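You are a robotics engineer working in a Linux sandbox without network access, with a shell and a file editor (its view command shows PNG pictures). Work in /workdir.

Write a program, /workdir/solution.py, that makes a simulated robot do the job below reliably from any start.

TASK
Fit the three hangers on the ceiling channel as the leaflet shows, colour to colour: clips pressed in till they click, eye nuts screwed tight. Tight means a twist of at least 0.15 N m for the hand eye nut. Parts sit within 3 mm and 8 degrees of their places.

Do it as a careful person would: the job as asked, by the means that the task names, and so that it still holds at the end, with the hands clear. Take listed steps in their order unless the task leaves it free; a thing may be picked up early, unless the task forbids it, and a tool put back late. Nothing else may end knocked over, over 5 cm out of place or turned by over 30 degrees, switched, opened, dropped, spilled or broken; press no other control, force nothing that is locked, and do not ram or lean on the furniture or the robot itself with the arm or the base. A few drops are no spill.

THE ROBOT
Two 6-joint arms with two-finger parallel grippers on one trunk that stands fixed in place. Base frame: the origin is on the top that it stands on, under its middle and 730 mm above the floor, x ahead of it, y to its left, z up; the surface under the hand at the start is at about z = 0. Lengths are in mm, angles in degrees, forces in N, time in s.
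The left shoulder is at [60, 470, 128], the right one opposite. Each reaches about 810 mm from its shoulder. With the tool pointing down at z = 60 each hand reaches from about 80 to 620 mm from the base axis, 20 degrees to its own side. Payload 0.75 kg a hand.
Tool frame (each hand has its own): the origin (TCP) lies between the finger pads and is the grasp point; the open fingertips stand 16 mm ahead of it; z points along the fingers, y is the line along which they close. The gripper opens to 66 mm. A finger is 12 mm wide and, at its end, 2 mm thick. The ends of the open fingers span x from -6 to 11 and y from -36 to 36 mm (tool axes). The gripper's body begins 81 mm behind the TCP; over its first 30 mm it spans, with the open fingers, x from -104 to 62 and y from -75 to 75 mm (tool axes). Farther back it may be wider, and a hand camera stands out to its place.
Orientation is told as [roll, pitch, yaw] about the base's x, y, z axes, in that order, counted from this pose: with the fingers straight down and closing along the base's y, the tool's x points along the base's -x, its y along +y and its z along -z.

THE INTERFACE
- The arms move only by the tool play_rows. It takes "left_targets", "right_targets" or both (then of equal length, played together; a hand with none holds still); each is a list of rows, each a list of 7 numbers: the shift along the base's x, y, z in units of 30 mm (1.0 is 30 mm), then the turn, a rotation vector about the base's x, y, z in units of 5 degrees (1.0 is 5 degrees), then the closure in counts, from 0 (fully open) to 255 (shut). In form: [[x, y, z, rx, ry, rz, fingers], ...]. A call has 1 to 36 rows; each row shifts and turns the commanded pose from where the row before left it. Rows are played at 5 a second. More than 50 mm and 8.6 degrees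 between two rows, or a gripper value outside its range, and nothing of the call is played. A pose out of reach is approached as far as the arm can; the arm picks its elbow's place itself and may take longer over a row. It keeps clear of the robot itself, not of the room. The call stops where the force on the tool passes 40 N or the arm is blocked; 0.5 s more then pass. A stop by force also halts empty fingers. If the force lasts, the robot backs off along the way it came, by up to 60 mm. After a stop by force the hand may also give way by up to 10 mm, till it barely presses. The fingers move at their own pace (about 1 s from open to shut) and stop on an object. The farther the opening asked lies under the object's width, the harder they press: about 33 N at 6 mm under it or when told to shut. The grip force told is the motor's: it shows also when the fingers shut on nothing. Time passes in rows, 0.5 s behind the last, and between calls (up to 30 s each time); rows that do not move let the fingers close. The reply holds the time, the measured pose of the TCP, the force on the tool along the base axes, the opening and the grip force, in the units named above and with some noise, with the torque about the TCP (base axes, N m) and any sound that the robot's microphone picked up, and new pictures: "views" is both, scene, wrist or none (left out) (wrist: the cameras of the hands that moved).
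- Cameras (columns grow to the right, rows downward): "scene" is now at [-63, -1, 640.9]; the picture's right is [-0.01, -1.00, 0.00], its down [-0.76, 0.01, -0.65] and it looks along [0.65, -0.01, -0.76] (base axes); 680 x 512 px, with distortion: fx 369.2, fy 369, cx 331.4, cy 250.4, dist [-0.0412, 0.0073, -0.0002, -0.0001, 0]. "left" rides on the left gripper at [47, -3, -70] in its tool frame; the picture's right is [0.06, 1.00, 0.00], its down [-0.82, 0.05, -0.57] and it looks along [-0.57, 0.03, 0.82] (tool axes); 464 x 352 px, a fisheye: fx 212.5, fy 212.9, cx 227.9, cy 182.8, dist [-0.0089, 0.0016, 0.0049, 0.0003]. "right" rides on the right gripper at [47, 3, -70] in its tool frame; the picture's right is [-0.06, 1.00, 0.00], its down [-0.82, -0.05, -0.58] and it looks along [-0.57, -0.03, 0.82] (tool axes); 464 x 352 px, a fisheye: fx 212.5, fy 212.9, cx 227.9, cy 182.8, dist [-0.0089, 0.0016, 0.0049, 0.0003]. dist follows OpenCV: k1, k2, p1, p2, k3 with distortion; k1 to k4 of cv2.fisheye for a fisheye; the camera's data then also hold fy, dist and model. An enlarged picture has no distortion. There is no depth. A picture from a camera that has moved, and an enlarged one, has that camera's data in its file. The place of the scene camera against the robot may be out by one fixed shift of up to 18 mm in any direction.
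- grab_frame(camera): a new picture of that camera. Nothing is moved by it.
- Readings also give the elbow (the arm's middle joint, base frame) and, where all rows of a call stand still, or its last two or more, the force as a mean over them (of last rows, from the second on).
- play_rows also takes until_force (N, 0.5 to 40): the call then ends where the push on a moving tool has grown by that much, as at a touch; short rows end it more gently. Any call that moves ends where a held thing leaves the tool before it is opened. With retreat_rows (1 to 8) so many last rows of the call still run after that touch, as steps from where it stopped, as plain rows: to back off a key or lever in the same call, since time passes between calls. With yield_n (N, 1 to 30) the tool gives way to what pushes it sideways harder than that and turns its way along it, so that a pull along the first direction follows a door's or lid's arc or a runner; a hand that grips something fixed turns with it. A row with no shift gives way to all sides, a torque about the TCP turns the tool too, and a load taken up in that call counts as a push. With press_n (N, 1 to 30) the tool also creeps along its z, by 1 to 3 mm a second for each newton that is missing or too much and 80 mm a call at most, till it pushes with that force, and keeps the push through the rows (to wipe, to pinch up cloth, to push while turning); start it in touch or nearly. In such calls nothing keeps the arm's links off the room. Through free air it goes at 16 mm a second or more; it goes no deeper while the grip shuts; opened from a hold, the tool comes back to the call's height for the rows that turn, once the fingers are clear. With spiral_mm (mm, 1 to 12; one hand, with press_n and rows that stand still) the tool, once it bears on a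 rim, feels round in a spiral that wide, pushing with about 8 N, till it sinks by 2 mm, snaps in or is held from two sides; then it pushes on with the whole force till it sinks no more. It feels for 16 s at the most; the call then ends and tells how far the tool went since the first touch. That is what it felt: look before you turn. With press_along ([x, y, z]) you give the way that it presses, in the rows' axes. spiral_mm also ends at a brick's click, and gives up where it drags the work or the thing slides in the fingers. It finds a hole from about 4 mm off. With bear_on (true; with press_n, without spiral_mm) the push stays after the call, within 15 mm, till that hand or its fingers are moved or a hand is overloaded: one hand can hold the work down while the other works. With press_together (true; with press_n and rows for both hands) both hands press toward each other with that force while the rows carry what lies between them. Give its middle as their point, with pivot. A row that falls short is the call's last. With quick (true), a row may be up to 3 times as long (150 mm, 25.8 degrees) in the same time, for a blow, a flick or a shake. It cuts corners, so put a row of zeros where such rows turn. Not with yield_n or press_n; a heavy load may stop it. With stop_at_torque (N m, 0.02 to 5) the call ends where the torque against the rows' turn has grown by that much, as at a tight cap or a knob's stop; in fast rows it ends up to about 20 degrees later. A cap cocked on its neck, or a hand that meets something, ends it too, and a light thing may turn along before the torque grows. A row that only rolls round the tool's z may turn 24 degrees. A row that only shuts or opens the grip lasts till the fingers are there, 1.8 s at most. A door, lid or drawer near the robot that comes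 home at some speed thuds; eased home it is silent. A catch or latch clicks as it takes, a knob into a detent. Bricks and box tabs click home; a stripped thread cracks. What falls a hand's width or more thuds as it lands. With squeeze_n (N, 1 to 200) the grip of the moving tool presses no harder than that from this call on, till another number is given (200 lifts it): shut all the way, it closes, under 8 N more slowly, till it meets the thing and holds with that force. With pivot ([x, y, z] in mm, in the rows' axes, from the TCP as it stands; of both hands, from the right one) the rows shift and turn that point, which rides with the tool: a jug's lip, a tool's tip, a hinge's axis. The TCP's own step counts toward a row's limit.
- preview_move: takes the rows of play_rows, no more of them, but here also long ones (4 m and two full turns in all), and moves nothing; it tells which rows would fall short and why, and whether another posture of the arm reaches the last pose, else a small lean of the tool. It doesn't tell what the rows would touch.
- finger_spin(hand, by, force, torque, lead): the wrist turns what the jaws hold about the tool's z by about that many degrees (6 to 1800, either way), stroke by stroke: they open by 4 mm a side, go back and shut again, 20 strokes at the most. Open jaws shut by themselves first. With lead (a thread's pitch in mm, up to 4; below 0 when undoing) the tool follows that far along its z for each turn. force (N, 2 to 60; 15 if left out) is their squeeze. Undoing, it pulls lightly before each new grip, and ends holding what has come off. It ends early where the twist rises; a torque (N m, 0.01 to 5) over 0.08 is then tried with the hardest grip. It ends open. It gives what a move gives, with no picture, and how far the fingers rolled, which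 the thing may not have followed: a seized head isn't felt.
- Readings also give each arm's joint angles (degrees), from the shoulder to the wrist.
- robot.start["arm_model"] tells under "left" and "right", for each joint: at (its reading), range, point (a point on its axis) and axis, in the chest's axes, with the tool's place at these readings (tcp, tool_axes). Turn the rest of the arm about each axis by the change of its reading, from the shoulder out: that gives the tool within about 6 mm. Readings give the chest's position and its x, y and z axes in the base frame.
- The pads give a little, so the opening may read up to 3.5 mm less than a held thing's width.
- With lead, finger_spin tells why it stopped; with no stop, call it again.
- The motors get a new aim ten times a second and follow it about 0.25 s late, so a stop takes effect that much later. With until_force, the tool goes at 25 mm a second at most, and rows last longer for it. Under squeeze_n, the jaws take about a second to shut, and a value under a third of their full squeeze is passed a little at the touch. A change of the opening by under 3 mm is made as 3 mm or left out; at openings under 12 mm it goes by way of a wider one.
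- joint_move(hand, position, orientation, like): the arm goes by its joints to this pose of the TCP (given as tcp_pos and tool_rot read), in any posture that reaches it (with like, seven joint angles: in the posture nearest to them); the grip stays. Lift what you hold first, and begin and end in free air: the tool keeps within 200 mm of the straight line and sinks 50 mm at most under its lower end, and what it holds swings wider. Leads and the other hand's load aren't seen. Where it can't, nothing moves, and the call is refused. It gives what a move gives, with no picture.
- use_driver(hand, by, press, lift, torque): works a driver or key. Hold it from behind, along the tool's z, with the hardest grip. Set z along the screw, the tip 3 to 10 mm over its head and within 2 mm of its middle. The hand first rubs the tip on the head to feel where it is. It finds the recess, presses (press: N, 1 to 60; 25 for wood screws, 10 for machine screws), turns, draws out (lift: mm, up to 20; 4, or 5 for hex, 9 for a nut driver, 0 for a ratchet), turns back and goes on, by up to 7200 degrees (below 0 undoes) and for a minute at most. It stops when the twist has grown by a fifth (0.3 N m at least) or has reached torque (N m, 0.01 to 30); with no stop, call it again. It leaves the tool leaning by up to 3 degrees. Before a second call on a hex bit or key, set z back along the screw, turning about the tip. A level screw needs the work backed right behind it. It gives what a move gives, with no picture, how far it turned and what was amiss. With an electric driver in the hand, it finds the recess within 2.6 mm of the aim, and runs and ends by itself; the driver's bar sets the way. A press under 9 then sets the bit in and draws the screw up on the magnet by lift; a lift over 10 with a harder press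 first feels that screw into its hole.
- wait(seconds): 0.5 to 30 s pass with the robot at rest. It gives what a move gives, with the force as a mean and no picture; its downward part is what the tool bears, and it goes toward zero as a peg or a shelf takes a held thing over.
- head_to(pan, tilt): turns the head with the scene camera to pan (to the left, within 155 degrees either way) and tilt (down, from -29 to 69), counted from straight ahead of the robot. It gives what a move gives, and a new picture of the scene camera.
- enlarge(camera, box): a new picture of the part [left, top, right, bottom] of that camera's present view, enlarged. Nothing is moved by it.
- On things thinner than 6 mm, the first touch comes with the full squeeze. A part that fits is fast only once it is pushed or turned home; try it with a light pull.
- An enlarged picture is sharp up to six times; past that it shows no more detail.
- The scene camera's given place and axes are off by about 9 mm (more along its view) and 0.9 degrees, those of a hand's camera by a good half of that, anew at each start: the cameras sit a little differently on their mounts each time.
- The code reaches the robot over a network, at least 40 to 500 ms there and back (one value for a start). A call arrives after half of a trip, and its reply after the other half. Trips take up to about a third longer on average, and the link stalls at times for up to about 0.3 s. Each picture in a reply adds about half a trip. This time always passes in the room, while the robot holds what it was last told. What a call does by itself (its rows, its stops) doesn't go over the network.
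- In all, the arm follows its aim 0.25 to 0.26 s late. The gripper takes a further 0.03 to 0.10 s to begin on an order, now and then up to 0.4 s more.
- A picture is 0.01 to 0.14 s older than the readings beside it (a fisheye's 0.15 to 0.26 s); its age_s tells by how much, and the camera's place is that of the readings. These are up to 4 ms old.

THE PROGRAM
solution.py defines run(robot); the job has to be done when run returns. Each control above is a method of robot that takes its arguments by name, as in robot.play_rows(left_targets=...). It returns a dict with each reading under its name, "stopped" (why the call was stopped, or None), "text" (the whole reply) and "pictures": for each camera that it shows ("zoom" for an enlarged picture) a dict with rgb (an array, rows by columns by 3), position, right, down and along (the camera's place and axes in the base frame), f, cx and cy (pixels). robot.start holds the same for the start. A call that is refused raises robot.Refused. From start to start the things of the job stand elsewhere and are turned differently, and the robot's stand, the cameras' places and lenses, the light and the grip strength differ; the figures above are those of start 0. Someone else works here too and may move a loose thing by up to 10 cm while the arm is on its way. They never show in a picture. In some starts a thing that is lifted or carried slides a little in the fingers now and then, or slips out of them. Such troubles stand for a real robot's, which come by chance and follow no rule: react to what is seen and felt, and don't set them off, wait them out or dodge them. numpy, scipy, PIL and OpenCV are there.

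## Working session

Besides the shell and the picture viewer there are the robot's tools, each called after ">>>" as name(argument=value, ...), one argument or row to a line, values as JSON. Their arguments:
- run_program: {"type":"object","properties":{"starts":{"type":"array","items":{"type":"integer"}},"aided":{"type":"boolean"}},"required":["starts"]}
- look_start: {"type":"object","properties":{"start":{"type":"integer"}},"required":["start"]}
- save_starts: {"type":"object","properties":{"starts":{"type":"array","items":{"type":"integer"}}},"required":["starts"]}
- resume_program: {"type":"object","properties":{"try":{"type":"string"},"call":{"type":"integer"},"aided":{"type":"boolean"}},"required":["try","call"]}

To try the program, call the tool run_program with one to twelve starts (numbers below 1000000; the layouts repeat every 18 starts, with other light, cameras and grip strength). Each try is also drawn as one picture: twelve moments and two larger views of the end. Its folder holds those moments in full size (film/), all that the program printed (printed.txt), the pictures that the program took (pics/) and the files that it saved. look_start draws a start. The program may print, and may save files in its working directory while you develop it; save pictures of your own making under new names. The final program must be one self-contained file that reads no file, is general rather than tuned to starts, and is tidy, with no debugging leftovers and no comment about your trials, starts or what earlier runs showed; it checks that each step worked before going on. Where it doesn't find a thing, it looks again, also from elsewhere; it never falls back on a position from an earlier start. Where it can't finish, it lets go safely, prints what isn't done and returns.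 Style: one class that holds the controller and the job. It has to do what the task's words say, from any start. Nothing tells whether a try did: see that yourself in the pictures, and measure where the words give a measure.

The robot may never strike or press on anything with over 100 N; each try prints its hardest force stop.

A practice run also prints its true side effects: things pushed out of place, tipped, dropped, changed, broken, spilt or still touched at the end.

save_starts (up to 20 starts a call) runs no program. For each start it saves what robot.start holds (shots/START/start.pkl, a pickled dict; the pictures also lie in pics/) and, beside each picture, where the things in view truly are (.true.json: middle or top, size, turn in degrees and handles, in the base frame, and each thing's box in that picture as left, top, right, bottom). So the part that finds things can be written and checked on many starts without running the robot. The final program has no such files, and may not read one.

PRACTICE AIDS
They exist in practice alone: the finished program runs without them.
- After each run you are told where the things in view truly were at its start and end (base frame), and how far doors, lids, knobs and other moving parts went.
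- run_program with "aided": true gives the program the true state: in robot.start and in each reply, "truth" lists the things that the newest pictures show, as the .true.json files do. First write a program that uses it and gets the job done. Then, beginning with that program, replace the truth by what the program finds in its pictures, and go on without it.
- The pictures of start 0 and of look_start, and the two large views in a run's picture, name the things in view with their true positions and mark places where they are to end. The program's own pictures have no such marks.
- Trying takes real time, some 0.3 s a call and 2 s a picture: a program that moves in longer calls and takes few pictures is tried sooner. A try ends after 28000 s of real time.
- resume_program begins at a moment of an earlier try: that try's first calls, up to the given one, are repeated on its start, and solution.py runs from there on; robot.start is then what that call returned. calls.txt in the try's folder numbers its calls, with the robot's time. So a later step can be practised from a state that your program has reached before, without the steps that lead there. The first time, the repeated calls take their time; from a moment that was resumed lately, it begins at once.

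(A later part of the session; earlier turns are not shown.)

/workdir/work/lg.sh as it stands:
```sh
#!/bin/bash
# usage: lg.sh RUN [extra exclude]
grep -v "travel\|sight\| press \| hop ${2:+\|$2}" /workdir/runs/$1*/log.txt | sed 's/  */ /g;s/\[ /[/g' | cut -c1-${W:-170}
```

>>> run_program(
  starts=[0,10,12,13,14,15,16,17],
)

```text
start 0: the program ran to its end; ended at 1544 s after 757 calls; force stops 0; side effects: none; picture: runs/035_start0/film.png
truly, at the start (base frame, mm): rubber damper middle [464.0, -3.0, 28.0], turned -147.0 degrees; rubber damper middle [481.0, -89.0, 28.0], turned 97.0 degrees; rubber damper middle [469.0, -243.0, 28.0], turned 107.0 degrees; hanger clip middle [192.0, 176.0, 36.0], turned 179.0 degrees; hand eye nut middle [226.0, -336.0, 22.0], turned -23.0 degrees; hanger clip middle [402.0, 357.0, 29.0], turned -5.0 degrees; hand eye nut middle [376.0, -440.0, 22.0], turned -175.0 degrees; hanger clip middle [431.0, 144.0, 36.0], turned 39.0 degrees; hand eye nut middle [343.0, -349.0, 22.0], turned -113.0 degrees; orange work t-shirt middle [542.0, 449.0, 44.0], its own corners (two of the hem, then the upper outer ends) [[550.0, 355.0, 4.0], [523.0, 459.0, 2.0], [671.0, 368.0, 12.0], [483.0, 380.0, 1.0]], the middle of its top edge [574.0, 559.0, 4.0], 12% lying open; ceiling channel middle [278.0, -93.0, 24.0], turned -90.0 degrees; hanger kit board middle [348.0, -93.0, 14.0], turned -90.0 degrees
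truly, at the end (base frame, mm): rubber damper middle [278.0, 17.0, 52.0], turned -160.0 degrees; rubber damper middle [278.0, -94.0, 52.0], turned 93.0 degrees; rubber damper middle [277.0, -203.0, 52.0], turned 126.0 degrees; hanger clip middle [278.0, 17.0, 46.0], turned -90.0 degrees; hand eye nut middle [169.0, -91.0, 7.0], turned 176.0 degrees; hanger clip middle [278.0, -93.0, 46.0], turned -90.0 degrees; hand eye nut middle [278.0, 17.0, 105.0], turned 9.0 degrees; hanger clip middle [278.0, -203.0, 46.0], turned -91.0 degrees; hand eye nut middle [278.0, -203.0, 105.0], turned 153.0 degrees; orange work t-shirt middle [542.0, 449.0, 44.0], its own corners (two of the hem, then the upper outer ends) [[550.0, 355.0, 4.0], [523.0, 459.0, 2.0], [671.0, 368.0, 12.0], [483.0, 380.0, 1.0]], the middle of its top edge [574.0, 559.0, 4.0], 12% lying open
green clip: the clip has slipped out of the fingers
green clip: the clip has slipped out of the fingers
green nut: the nut has slipped out of the fingers
blue nut: the nut has slipped out of the fingers
blue nut: no nut is to be seen where a hand can take it
blue nut: no nut is to be seen where a hand can take it
blue nut: no nut is to be seen where a hand can take it
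blue nut: no nut is to be seen where a hand can take it
blue nut: no nut is to be seen where a hand can take it
stopping: not every nut could be fitted
not done: blue nut

start 10: the program ran to its end; ended at 1534 s after 765 calls; force stops 0; side effects: none; picture: runs/035_start10/film.png
truly, at the start (base frame, mm): rubber damper middle [432.0, 61.0, 28.0], turned -62.0 degrees; rubber damper middle [350.0, 89.0, 28.0], turned -130.0 degrees; rubber damper middle [351.0, -16.0, 28.0], turned 45.0 degrees; hanger clip middle [229.0, 147.0, 36.0], turned 137.0 degrees; hand eye nut middle [206.0, -221.0, 21.0], turned -72.0 degrees; hanger clip middle [454.0, 238.0, 36.0], turned -70.0 degrees; hand eye nut middle [336.0, -297.0, 22.0], turned 18.0 degrees; hanger clip middle [336.0, 196.0, 36.0], turned -166.0 degrees; hand eye nut middle [410.0, -489.0, 22.0], turned 86.0 degrees; orange work t-shirt middle [542.0, 449.0, 44.0], its own corners (two of the hem, then the upper outer ends) [[550.0, 355.0, 4.0], [523.0, 459.0, 2.0], [671.0, 368.0, 12.0], [483.0, 380.0, 1.0]], the middle of its top edge [574.0, 559.0, 4.0], 12% lying open; ceiling channel middle [278.0, -93.0, 24.0], turned -90.0 degrees; hanger kit board middle [348.0, -93.0, 14.0], turned -90.0 degrees
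truly, at the end (base frame, mm): rubber damper middle [278.0, 16.0, 52.0], turned -79.0 degrees; rubber damper middle [277.0, -94.0, 52.0], turned -172.0 degrees; rubber damper middle [277.0, -203.0, 52.0], turned 34.0 degrees; hanger clip middle [278.0, 17.0, 46.0], turned 90.0 degrees; hand eye nut middle [278.0, 17.0, 105.0], turned -4.0 degrees; hanger clip middle [278.0, -93.0, 46.0], turned 89.0 degrees; hand eye nut middle [278.0, -93.0, 105.0], turned -16.0 degrees; hanger clip middle [278.0, -203.0, 46.0], turned -90.0 degrees; hand eye nut middle [278.0, -203.0, 105.0], turned -92.0 degrees; orange work t-shirt middle [542.0, 449.0, 44.0], its own corners (two of the hem, then the upper outer ends) [[550.0, 355.0, 4.0], [523.0, 459.0, 2.0], [671.0, 368.0, 12.0], [483.0, 380.0, 1.0]], the middle of its top edge [574.0, 559.0, 4.0], 12% lying open
green clip: the clip has slipped out of the fingers
blue damper: the damper has slipped out of the fingers
all three hangers are fitted and their nuts are tight

start 12: the program ran to its end; ended at 1648 s after 760 calls; force stops 0; side effects: none; picture: runs/035_start12/film.png
truly, at the start (base frame, mm): rubber damper middle [408.0, 88.0, 28.0], turned -166.0 degrees; rubber damper middle [337.0, -87.0, 28.0], turned -17.0 degrees; rubber damper middle [421.0, 6.0, 28.0], turned -33.0 degrees; hanger clip middle [162.0, 82.0, 29.0], turned 108.0 degrees; hand eye nut middle [180.0, -205.0, 17.0], turned 108.0 degrees; hanger clip middle [455.0, 245.0, 36.0], turned -130.0 degrees; hand eye nut middle [349.0, -340.0, 22.0], turned -2.0 degrees; hanger clip middle [353.0, 172.0, 36.0], turned 79.0 degrees; hand eye nut middle [380.0, -479.0, 22.0], turned 69.0 degrees; orange work t-shirt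 middle [542.0, 449.0, 44.0], its own corners (two of the hem, then the upper outer ends) [[550.0, 355.0, 4.0], [523.0, 459.0, 2.0], [671.0, 368.0, 12.0], [483.0, 380.0, 1.0]], the middle of its top edge [574.0, 559.0, 4.0], 12% lying open; ceiling channel middle [278.0, -93.0, 24.0], turned -90.0 degrees; hanger kit board middle [348.0, -93.0, 14.0], turned -90.0 degrees
truly, at the end (base frame, mm): rubber damper middle [278.0, 17.0, 52.0], turned 153.0 degrees; rubber damper middle [277.0, -94.0, 52.0], turned 2.0 degrees; rubber damper middle [277.0, -204.0, 52.0], turned -5.0 degrees; hanger clip middle [278.0, 16.0, 46.0], turned -90.0 degrees; hand eye nut middle [278.0, 16.0, 105.0], turned 160.0 degrees; hanger clip middle [278.0, -94.0, 46.0], turned 90.0 degrees; hand eye nut middle [278.0, -94.0, 105.0], turned -176.0 degrees; hanger clip middle [278.0, -204.0, 46.0], turned -90.0 degrees; hand eye nut middle [278.0, -204.0, 105.0], turned -9.0 degrees; orange work t-shirt middle [542.0, 449.0, 44.0], its own corners (two of the hem, then the upper outer ends) [[550.0, 355.0, 4.0], [523.0, 459.0, 2.0], [671.0, 368.0, 12.0], [483.0, 380.0, 1.0]], the middle of its top edge [574.0, 559.0, 4.0], 12% lying open
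green clip: the clip has slipped out of the fingers
green damper: the damper has slipped out of the fingers
all three hangers are fitted and their nuts are tight

start 13: the program ran to its end; ended at 905 s after 394 calls; force stops 0; side effects: none; picture: runs/035_start13/film.png
truly, at the start (base frame, mm): rubber damper middle [491.0, -23.0, 28.0], turned 21.0 degrees; rubber damper middle [357.0, -120.0, 28.0], turned 62.0 degrees; rubber damper middle [419.0, 56.0, 28.0], turned 65.0 degrees; hanger clip middle [207.0, 70.0, 36.0], turned 20.0 degrees; hand eye nut middle [184.0, -147.0, 18.0], turned -28.0 degrees; hanger clip middle [358.0, 320.0, 36.0], turned 90.0 degrees; hand eye nut middle [338.0, -509.0, 18.0], turned 177.0 degrees; hanger clip middle [382.0, 190.0, 36.0], turned -173.0 degrees; hand eye nut middle [448.0, -422.0, 22.0], turned -135.0 degrees; orange work t-shirt middle [542.0, 449.0, 44.0], its own corners (two of the hem, then the upper outer ends) [[550.0, 355.0, 4.0], [523.0, 459.0, 2.0], [671.0, 368.0, 12.0], [483.0, 380.0, 1.0]], the middle of its top edge [574.0, 559.0, 4.0], 12% lying open; ceiling channel middle [278.0, -93.0, 24.0], turned -90.0 degrees; hanger kit board middle [348.0, -93.0, 14.0], turned -90.0 degrees; hanger leaflet middle [620.0, -93.0, 133.0], turned -90.0 degrees
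truly, at the end (base frame, mm): rubber damper middle [278.0, 18.0, 52.0], turned 67.0 degrees; rubber damper middle [277.0, -93.0, 52.0], turned 61.0 degrees; rubber damper middle [419.0, 56.0, 28.0], turned 65.0 degrees; hanger clip middle [278.0, 17.0, 46.0], turned -90.0 degrees; hand eye nut middle [184.0, -147.0, 18.0], turned -28.0 degrees; hanger clip middle [278.0, -93.0, 46.0], turned 90.0 degrees; hand eye nut middle [338.0, -509.0, 18.0], turned 177.0 degrees; hanger clip middle [278.0, -203.0, 46.0], turned -90.0 degrees; hand eye nut middle [448.0, -422.0, 22.0], turned -135.0 degrees; orange work t-shirt middle [542.0, 449.0, 44.0], its own corners (two of the hem, then the upper outer ends) [[550.0, 355.0, 4.0], [523.0, 459.0, 2.0], [671.0, 368.0, 12.0], [483.0, 380.0, 1.0]], the middle of its top edge [574.0, 559.0, 4.0], 12% lying open
green clip: the clip has slipped out of the fingers
red damper: no damper is to be seen where a hand can take it
red damper: no damper is to be seen where a hand can take it
red damper: no damper is to be seen where a hand can take it
red damper: no damper is to be seen where a hand can take it
red damper: no damper is to be seen where a hand can take it
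red damper: no damper is to be seen where a hand can take it
stopping: not every damper could be fitted
not done: red damper, green nut, blue nut, red nut

start 14: the program ran to its end; ended at 1341 s after 665 calls; force stops 0; side effects: none; picture: runs/035_start14/film.png
truly, at the start (base frame, mm): rubber damper middle [461.0, -87.0, 28.0], turned 39.0 degrees; rubber damper middle [399.0, -277.0, 28.0], turned -163.0 degrees; rubber damper middle [358.0, 81.0, 28.0], turned 164.0 degrees; hanger clip middle [202.0, -164.0, 36.0], turned -55.0 degrees; hand eye nut middle [181.0, -349.0, 16.0], turned 17.0 degrees; hanger clip middle [419.0, 392.0, 29.0], turned -52.0 degrees; hand eye nut middle [450.0, -343.0, 22.0], turned -15.0 degrees; hanger clip middle [463.0, 136.0, 36.0], turned 26.0 degrees; hand eye nut middle [317.0, -320.0, 22.0], turned 125.0 degrees; orange work t-shirt middle [542.0, 449.0, 44.0], its own corners (two of the hem, then the upper outer ends) [[550.0, 355.0, 4.0], [523.0, 459.0, 2.0], [671.0, 368.0, 12.0], [483.0, 380.0, 1.0]], the middle of its top edge [574.0, 559.0, 4.0], 12% lying open; ceiling channel middle [278.0, -93.0, 24.0], turned -90.0 degrees; hanger kit board middle [348.0, -93.0, 14.0], turned -90.0 degrees
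truly, at the end (base frame, mm): rubber damper middle [277.0, 17.0, 52.0], turned 66.0 degrees; rubber damper middle [277.0, -94.0, 52.0], turned -132.0 degrees; rubber damper middle [278.0, -204.0, 52.0], turned 88.0 degrees; hanger clip middle [278.0, 16.0, 46.0], turned -90.0 degrees; hand eye nut middle [181.0, -349.0, 16.0], turned 16.0 degrees; hanger clip middle [278.0, -94.0, 46.0], turned -90.0 degrees; hand eye nut middle [278.0, -94.0, 105.0], turned 175.0 degrees; hanger clip middle [278.0, -204.0, 46.0], turned 90.0 degrees; hand eye nut middle [278.0, 16.0, 105.0], turned 130.0 degrees; orange work t-shirt middle [542.0, 449.0, 44.0], its own corners (two of the hem, then the upper outer ends) [[550.0, 355.0, 4.0], [523.0, 459.0, 2.0], [671.0, 368.0, 12.0], [483.0, 380.0, 1.0]], the middle of its top edge [574.0, 559.0, 4.0], 12% lying open
red nut: no nut is to be seen where a hand can take it
red nut: no nut is to be seen where a hand can take it
red nut: no nut is to be seen where a hand can take it
red nut: no nut is to be seen where a hand can take it
red nut: no nut is to be seen where a hand can take it
red nut: no nut is to be seen where a hand can take it
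stopping: not every nut could be fitted
not done: red nut

start 15: the program ran to its end; ended at 1430 s after 668 calls; force stops 0; side effects: none; picture: runs/035_start15/film.png
truly, at the start (base frame, mm): rubber damper middle [439.0, 73.0, 28.0], turned -146.0 degrees; rubber damper middle [383.0, -179.0, 28.0], turned 103.0 degrees; rubber damper middle [431.0, -258.0, 28.0], turned 169.0 degrees; hanger clip middle [125.0, 125.0, 29.0], turned 63.0 degrees; hand eye nut middle [164.0, -133.0, 12.0], turned -22.0 degrees; hanger clip middle [357.0, 344.0, 36.0], turned -180.0 degrees; hand eye nut middle [374.0, -337.0, 22.0], turned 145.0 degrees; hanger clip middle [351.0, 211.0, 36.0], turned -139.0 degrees; hand eye nut middle [384.0, -464.0, 20.0], turned -46.0 degrees; orange work t-shirt middle [542.0, 499.0, 44.0], its own corners (two of the hem, then the upper outer ends) [[550.0, 405.0, 4.0], [523.0, 509.0, 2.0], [671.0, 418.0, 12.0], [483.0, 430.0, 1.0]], the middle of its top edge [574.0, 609.0, 4.0], 12% lying open
truly, at the end (base frame, mm): rubber damper middle [277.0, 67.0, 52.0], turned -157.0 degrees; rubber damper middle [277.0, -44.0, 52.0], turned 124.0 degrees; rubber damper middle [277.0, -154.0, 52.0], turned -172.0 degrees; hanger clip middle [277.0, 66.0, 46.0], turned 90.0 degrees; hand eye nut middle [277.0, 66.0, 105.0], turned -137.0 degrees; hanger clip middle [277.0, -44.0, 46.0], turned -90.0 degrees; hand eye nut middle [277.0, -44.0, 105.0], turned -11.0 degrees; hanger clip middle [277.0, -154.0, 46.0], turned 90.0 degrees; hand eye nut middle [376.0, -478.0, 15.0], turned -116.0 degrees; orange work t-shirt middle [543.0, 498.0, 43.0], its own corners (two of the hem, then the upper outer ends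) [[550.0, 405.0, 3.0], [523.0, 509.0, 2.0], [672.0, 419.0, 12.0], [483.0, 430.0, 1.0]], the middle of its top edge [574.0, 609.0, 4.0], 12% lying open
red nut: the nut is no longer where it was seen
red nut: the nut is no longer where it was seen
red nut: the nut is no longer where it was seen
red nut: the nut is no longer where it was seen
red nut: the nut is no longer where it was seen
red nut: the nut is no longer where it was seen
stopping: not every nut could be fitted
not done: red nut

start 16: the program ran to its end; ended at 1370 s after 745 calls; force stops 0; side effects: none; picture: runs/035_start16/film.png
truly, at the start (base frame, mm): rubber damper middle [398.0, 51.0, 28.0], turned -163.0 degrees; rubber damper middle [348.0, -106.0, 28.0], turned -30.0 degrees; rubber damper middle [424.0, -115.0, 28.0], turned -178.0 degrees; hanger clip middle [204.0, 74.0, 36.0], turned 159.0 degrees; hand eye nut middle [175.0, -153.0, 17.0], turned 129.0 degrees; hanger clip middle [379.0, 338.0, 33.0], turned 161.0 degrees; hand eye nut middle [313.0, -372.0, 22.0], turned 126.0 degrees; hanger clip middle [477.0, 149.0, 36.0], turned 146.0 degrees; hand eye nut middle [335.0, -472.0, 22.0], turned 146.0 degrees; orange work t-shirt middle [542.0, 449.0, 44.0], its own corners (two of the hem, then the upper outer ends) [[550.0, 355.0, 4.0], [523.0, 459.0, 2.0], [671.0, 368.0, 12.0], [483.0, 380.0, 1.0]], the middle of its top edge [574.0, 559.0, 4.0], 12% lying open
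truly, at the end (base frame, mm): rubber damper middle [278.0, 17.0, 52.0], turned -176.0 degrees; rubber damper middle [278.0, -94.0, 52.0], turned -34.0 degrees; rubber damper middle [278.0, -204.0, 52.0], turned -180.0 degrees; hanger clip middle [278.0, 16.0, 46.0], turned 90.0 degrees; hand eye nut middle [278.0, 16.0, 105.0], turned -177.0 degrees; hanger clip middle [278.0, -94.0, 46.0], turned 89.0 degrees; hand eye nut middle [278.0, -94.0, 105.0], turned 159.0 degrees; hanger clip middle [278.0, -204.0, 46.0], turned -90.0 degrees; hand eye nut middle [278.0, -204.0, 105.0], turned -94.0 degrees; orange work t-shirt middle [542.0, 449.0, 44.0], its own corners (two of the hem, then the upper outer ends) [[550.0, 355.0, 4.0], [523.0, 459.0, 2.0], [671.0, 368.0, 12.0], [483.0, 380.0, 1.0]], the middle of its top edge [574.0, 559.0, 4.0], 12% lying open
all three hangers are fitted and their nuts are tight

start 17: the program ran to its end; ended at 1444 s after 758 calls; force stops 0; side effects: none; picture: runs/035_start17/film.png
truly, at the start (base frame, mm): rubber damper middle [384.0, 103.0, 28.0], turned 48.0 degrees; rubber damper middle [443.0, -299.0, 28.0], turned -51.0 degrees; rubber damper middle [469.0, 101.0, 28.0], turned 71.0 degrees; hanger clip middle [215.0, -3.0, 36.0], turned 170.0 degrees; hand eye nut middle [285.0, -390.0, 22.0], turned 176.0 degrees; hanger clip middle [382.0, 240.0, 36.0], turned 82.0 degrees; hand eye nut middle [380.0, -438.0, 22.0], turned 23.0 degrees; hanger clip middle [355.0, 178.0, 36.0], turned 69.0 degrees; hand eye nut middle [383.0, -356.0, 22.0], turned -157.0 degrees; orange work t-shirt middle [542.0, 449.0, 44.0], its own corners (two of the hem, then the upper outer ends) [[550.0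, 355.0, 4.0], [523.0, 459.0, 2.0], [671.0, 368.0, 12.0], [483.0, 380.0, 1.0]], the middle of its top edge [574.0, 559.0, 4.0], 12% lying open; ceiling channel middle [278.0, -93.0, 24.0], turned -90.0 degrees; hanger kit board middle [348.0, -93.0, 14.0], turned -90.0 degrees
truly, at the end (base frame, mm): rubber damper middle [278.0, 17.0, 52.0], turned 34.0 degrees; rubber damper middle [277.0, -94.0, 52.0], turned -25.0 degrees; rubber damper middle [278.0, -204.0, 52.0], turned -6.0 degrees; hanger clip middle [278.0, 17.0, 46.0], turned 90.0 degrees; hand eye nut middle [278.0, -93.0, 105.0], turned 137.0 degrees; hanger clip middle [278.0, -93.0, 46.0], turned -90.0 degrees; hand eye nut middle [278.0, -203.0, 105.0], turned -90.0 degrees; hanger clip middle [278.0, -203.0, 46.0], turned -90.0 degrees; hand eye nut middle [278.0, 17.0, 105.0], turned 170.0 degrees; orange work t-shirt middle [542.0, 449.0, 44.0], its own corners (two of the hem, then the upper outer ends) [[550.0, 355.0, 4.0], [523.0, 459.0, 2.0], [671.0, 368.0, 12.0], [483.0, 380.0, 1.0]], the middle of its top edge [574.0, 559.0, 4.0], 12% lying open
blue clip: the clip is no longer where it was seen
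all three hangers are fitted and their nuts are tight
```

```bash
cd /workdir; for s in 0 13 14 15; do echo "== $s"; W=190 bash work/lg.sh 035_start$s "twist\|attempt\|height\|down\|closed\|hanger\|STOPPED\|tight" | tail -$([ $s = 15 ] && echo 34 || echo 16); done
```

```text
== 0
 631 1255.3 inspect nut [-0.33 -0.13 1.08] tilt 0.4 fit 0.63 edges 0.66 o044
 631 1255.3 plan nut green stage 0 right 0.0 2.1 [24. -3. 123. 2. 61. 9.] [65. 38. 50. 2. 92. -160.] [268. 27. 65.] w 6 
 643 1280.8 grip nut [1.51 -0.04 1.61 0.17 1.43 -0. ] 0.68 o045
 720 1426.0 nut [-0.69 0.88 0.67 -0. -0.13 9.34] 0.7 [0.5 0.51 0.53 0.54 0.56 0.62 0.7 0.56 0.54 0.53 0.51 0.48] o047
 720 1426.0 DONE nut green @1751
 720 1426.0 SETBACK nut blue no nut is to be seen where a hand can take it 
 728 1436.1 scan nut None [162. -82.] 99 0.59; @1786
 728 1436.1 SETBACK nut blue no nut is to be seen where a hand can take it 
 735 1460.9 scan nut None [162. -82.] 99 0.58; @1822
 735 1460.9 SETBACK nut blue no nut is to be seen where a hand can take it 
 742 1482.8 scan nut None [162. -82.] 99 0.59; @1859
 742 1482.8 SETBACK nut blue no nut is to be seen where a hand can take it 
 749 1504.7 scan nut None [162. -82.] 99 0.59; @1894
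 749 1504.7 SETBACK nut blue no nut is to be seen where a hand can take it 
 756 1526.8 scan nut None [162. -82.] 99 0.59; @1926
 757 1544.0 WALL 1935 cpu 303 rss 447 {'joint_move': (8, 6), 'play_rows': (575, 1411), 'head_to': (1, 2), 'enlarge': (125, 97), 'grab_frame': (48, 35)} 
== 13
 319 717.8 plan damper blue stage 0 right 0.0 1.1 [50. 26. 89. -1. 64. -9.] [60. 21. 93. 0. 66. 0.] [269. -87. 40.] w 30 
 333 746.0 grip damper [-0.15 0.52 0.4 0.2 0.27 -0. ] 0.77 o024
 350 777.1 DONE damper blue @873
 350 777.1 SETBACK damper red no damper is to be seen where a hand can take it 
 358 786.9 scan damper red [410. 63.] 0 0.66; nut None [439. -416.] 94 0.59; nut None [175. -140.] 104 0.51; nut None [505. 13.] 104 0.42; @898
 358 786.9 SETBACK damper red no damper is to be seen where a hand can take it 
 365 805.7 scan damper red [410. 63.] 0 0.66; nut None [439. -416.] 94 0.59; nut None [175. -140.] 104 0.51; nut None [330. -505.] 85 0.44; @927
 365 805.7 SETBACK damper red no damper is to be seen where a hand can take it 
 372 825.6 scan damper red [410. 63.] 0 0.66; nut None [439. -416.] 94 0.60; nut None [175. -140.] 104 0.51; nut None [330. -504.] 86 0.46; @959
 372 825.6 SETBACK damper red no damper is to be seen where a hand can take it 
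 379 845.6 scan damper red [410. 63.] 0 0.66; nut None [439. -416.] 94 0.60; nut None [175. -140.] 104 0.51; nut None [331. -506.] 83 0.42; @991
 379 845.6 SETBACK damper red no damper is to be seen where a hand can take it 
 386 865.7 scan damper red [410. 63.] 0 0.67; nut None [439. -416.] 94 0.60; nut None [175. -140.] 104 0.51; nut None [330. -505.] 85 0.44; @1024
 386 865.7 SETBACK damper red no damper is to be seen where a hand can take it 
 393 886.0 scan damper red [410. 63.] 0 0.67; nut None [439. -416.] 94 0.59; nut None [175. -140.] 104 0.51; nut None [331. -505.] 83 0.41; @1054
 394 904.7 WALL 1062 cpu 184 rss 453 {'joint_move': (3, 2), 'play_rows': (271, 692), 'head_to': (1, 2), 'enlarge': (86, 78), 'grab_frame': (33, 29)} 
== 14
 543 1073.9 grip nut [-0.03 -0.12 0.01 0.47 0.58 -0. ] 0.66 o041
 621 1219.2 nut [0.29 0.25 1.44 -0.02 -0.02 3.23] 0.68 [0.45 0.5 0.54 0.51 0.55 0.68 0.68 0.54 0.53 0.54 0.48 0.45] o043
 621 1219.2 DONE nut blue @1612
 621 1219.2 SETBACK nut red no nut is to be seen where a hand can take it 
 629 1228.0 scan nut None [172. -354.] 83 0.54; @1639
 629 1228.0 SETBACK nut red no nut is to be seen where a hand can take it 
 636 1246.7 scan nut None [172. -354.] 83 0.54; @1670
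 636 1246.7 SETBACK nut red no nut is to be seen where a hand can take it 
 643 1265.2 scan nut None [172. -354.] 83 0.54; @1705
 643 1265.2 SETBACK nut red no nut is to be seen where a hand can take it 
 650 1284.5 scan nut None [172. -354.] 83 0.54; @1735
 650 1284.5 SETBACK nut red no nut is to be seen where a hand can take it 
 657 1303.2 scan nut None [172. -354.] 83 0.55; @1766
 657 1303.2 SETBACK nut red no nut is to be seen where a hand can take it 
 664 1323.5 scan nut None [172. -354.] 83 0.54; @1799
 665 1340.6 WALL 1808 cpu 212 rss 439 {'joint_move': (4, 4), 'play_rows': (513, 1388), 'head_to': (1, 2), 'enlarge': (103, 88), 'grab_frame': (44, 34)} 
== 15
 508 1030.2 grip nut [0.35 0.75 0.18 -0.4 0.02 -0. ] 0.69 o039
 587 1186.8 nut [-0.57 0.23 0.86 -0.1 -0.09 2.56] 0.8 [0.49 0.51 0.54 0.6 0.56 0.8 0.8 0.59 0.58 0.56 0.49 0.5 ] o041
 587 1186.8 DONE nut blue @1446
 587 1186.8 plan nut red stage 1 left 0.5 2.4 [-54. 44. 70. -26. 29. -140.] [-53. 53. 61. -71. 27. 86.] [433. -152. 15.] w 6 
 587 1186.8 plan nut red stage 2 left 3.8 8.6 [-25. 45. 68. 32. 95. -136.] [-54. 48. 61. -22. 33. 35.] [444. -119. 40.] w 14 
 594 1204.2 inspect nut [-0.31 -0.2 0.07] tilt 104.1 fit 0.31 edges 0.33 o042
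 594 1204.2 SETBACK nut red the nut is no longer where it was seen 
 602 1215.8 scan nut None [527. 353.] 103 0.37; @1488
 602 1215.8 plan nut red stage 1 right 6.4 5.4 [83. 16. 132. -163. 21. 170.] [104. 17. 121. -55. 64. -47.] [153. -117. 0.] w 6 
 602 1215.8 plan nut red stage 2 left 5.4 10.6 [-21. 36. 79. 21. 80. 48.] [-84. 45. 62. 10. 94. 20.] [162. 26. 25.] w 14 
 607 1241.9 inspect nut [1.05 5.37 -1.41] tilt 86.5 fit 0.32 edges 0.32 o043
 607 1241.9 SETBACK nut red the nut is no longer where it was seen 
 615 1251.4 scan nut None [527. 353.] 103 0.36; @1563
 615 1251.4 plan nut red stage 1 left 1.2 2.9 [-76. 42. 73. -37. 51. -101.] [-76. 45. 82. -103. 34. 124.] [125. -187. 0.] w 6 
 615 1251.4 plan nut red stage 2 left 4.5 8.4 [-26. 45. 69. 32. 94. -135.] [-76. 43. 73. -45. 50. 85.] [98. -145. 24.] w 14 
 620 1281.4 inspect nut [-0.81 -0.6 0.75] tilt 102.5 fit 0.31 edges 0.32 o044
 620 1281.4 SETBACK nut red the nut is no longer where it was seen 
 628 1293.0 scan nut None [527. 355.] 101 0.34; @1615
 628 1293.0 plan nut red stage 1 right 4.4 3.3 [83. 13. 138. -160. 22. 168.] [103. 17. 121. -56. 63. -46.] [153. -117. 0.] w 6 
 628 1293.0 plan nut red stage 2 left 5.4 10.4 [-16. 30. 86. 6. 66. 58.] [-83. 42. 64. 4. 77. 23.] [164. -9. 23.] w 6 
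 633 1320.1 inspect nut [1.47 4.03 -2. ] tilt 85.9 fit 0.31 edges 0.31 o045
 633 1320.1 SETBACK nut red the nut is no longer where it was seen 
 641 1329.5 scan nut None [527. 353.] 103 0.37; @1688
 641 1329.5 plan nut red stage 1 right 1.6 2.7 [79. 48. 61. 3. 105. 3.] [109. 27. 120. -66. 76. 147.] [153. -117. 0.] w 6 
 641 1329.5 plan nut red stage 2 left 5.4 10.4 [-21. 35. 79. 21. 79. -132.] [-79. 30. 89. -13. 40. 35.] [143. -85. 25.] w 14 
 646 1358.4 inspect nut [0.06 0.06 -0.06] tilt 103.6 fit 0.30 edges 0.31 o046
 646 1358.4 SETBACK nut red the nut is no longer where it was seen 
 654 1369.0 scan nut None [527. 353.] 103 0.36; @1770
 654 1369.0 plan nut red stage 1 right 1.6 2.7 [79. 48. 61. 4. 105. 3.] [109. 27. 120. -66. 76. 147.] [153. -117. 0.] w 6 
 654 1369.0 plan nut red stage 2 left 6.0 11.0 [-15. 28. 88. 8. 65. -122.] [-82. 39. 69. -1. 65. 24.] [143. -85. 24.] w 14 
 659 1398.3 inspect nut [-0.25 -0.18 0.14] tilt 102.8 fit 0.31 edges 0.31 o047
 659 1398.3 SETBACK nut red the nut is no longer where it was seen 
 667 1409.0 scan nut None [527. 353.] 104 0.37; @1848
 668 1430.0 WALL 1857 cpu 234 rss 446 {'joint_move': (4, 3), 'play_rows': (508, 1412), 'head_to': (1, 2), 'enlarge': (107, 93), 'grab_frame': (48, 38)} 
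```

```bash
cd /workdir; wc -l src/*.py; ls; ls work | head -80
```

```text
   212 src/a_geom.py
   190 src/b_board.py
   160 src/c_shapes.py
   291 src/d_parts.py
   161 src/d_room.py
   938 src/e_robot.py
  1952 total
pics
runs
shots
solution.py
src
start0
work
__pycache__
a.png
b.png
build.py
built.py
c.png
cal0.py
dbg.png
dev.py
devsol.py
ed.py
fitdims.py
kfit.py
kin.py
lg.sh
lib.py
loc0.pkl
loc0.py
loc11.pkl
loc13.pkl
m0.png
m1.png
m2.png
mont.py
o0.png
o1.txt
o11.png
o13.png
o2.txt
ov.py
p1.txt
p2.txt
plot.py
sc0.npy
sc11.npy
sc13.npy
src_old1
src_old2
src_old3
t_15.py
t_b16.py
t_bo.py
t_board.py
t_body.py
t_clip.py
t_col.py
t_dims.py
t_ev.py
t_find.py
t_fing.py
t_fr.py
t_fr2.py
t_fr3.py
t_fr4.py
t_fric.py
t_gn.py
t_gr.py
t_grip.py
t_leaf.py
t_metric.py
t_peg.py
t_plan.py
t_prof.py
t_rd.py
t_se.py
t_st.py
t_survey.py
t_v.py
t_why.py
tw.sh
vis.py
```

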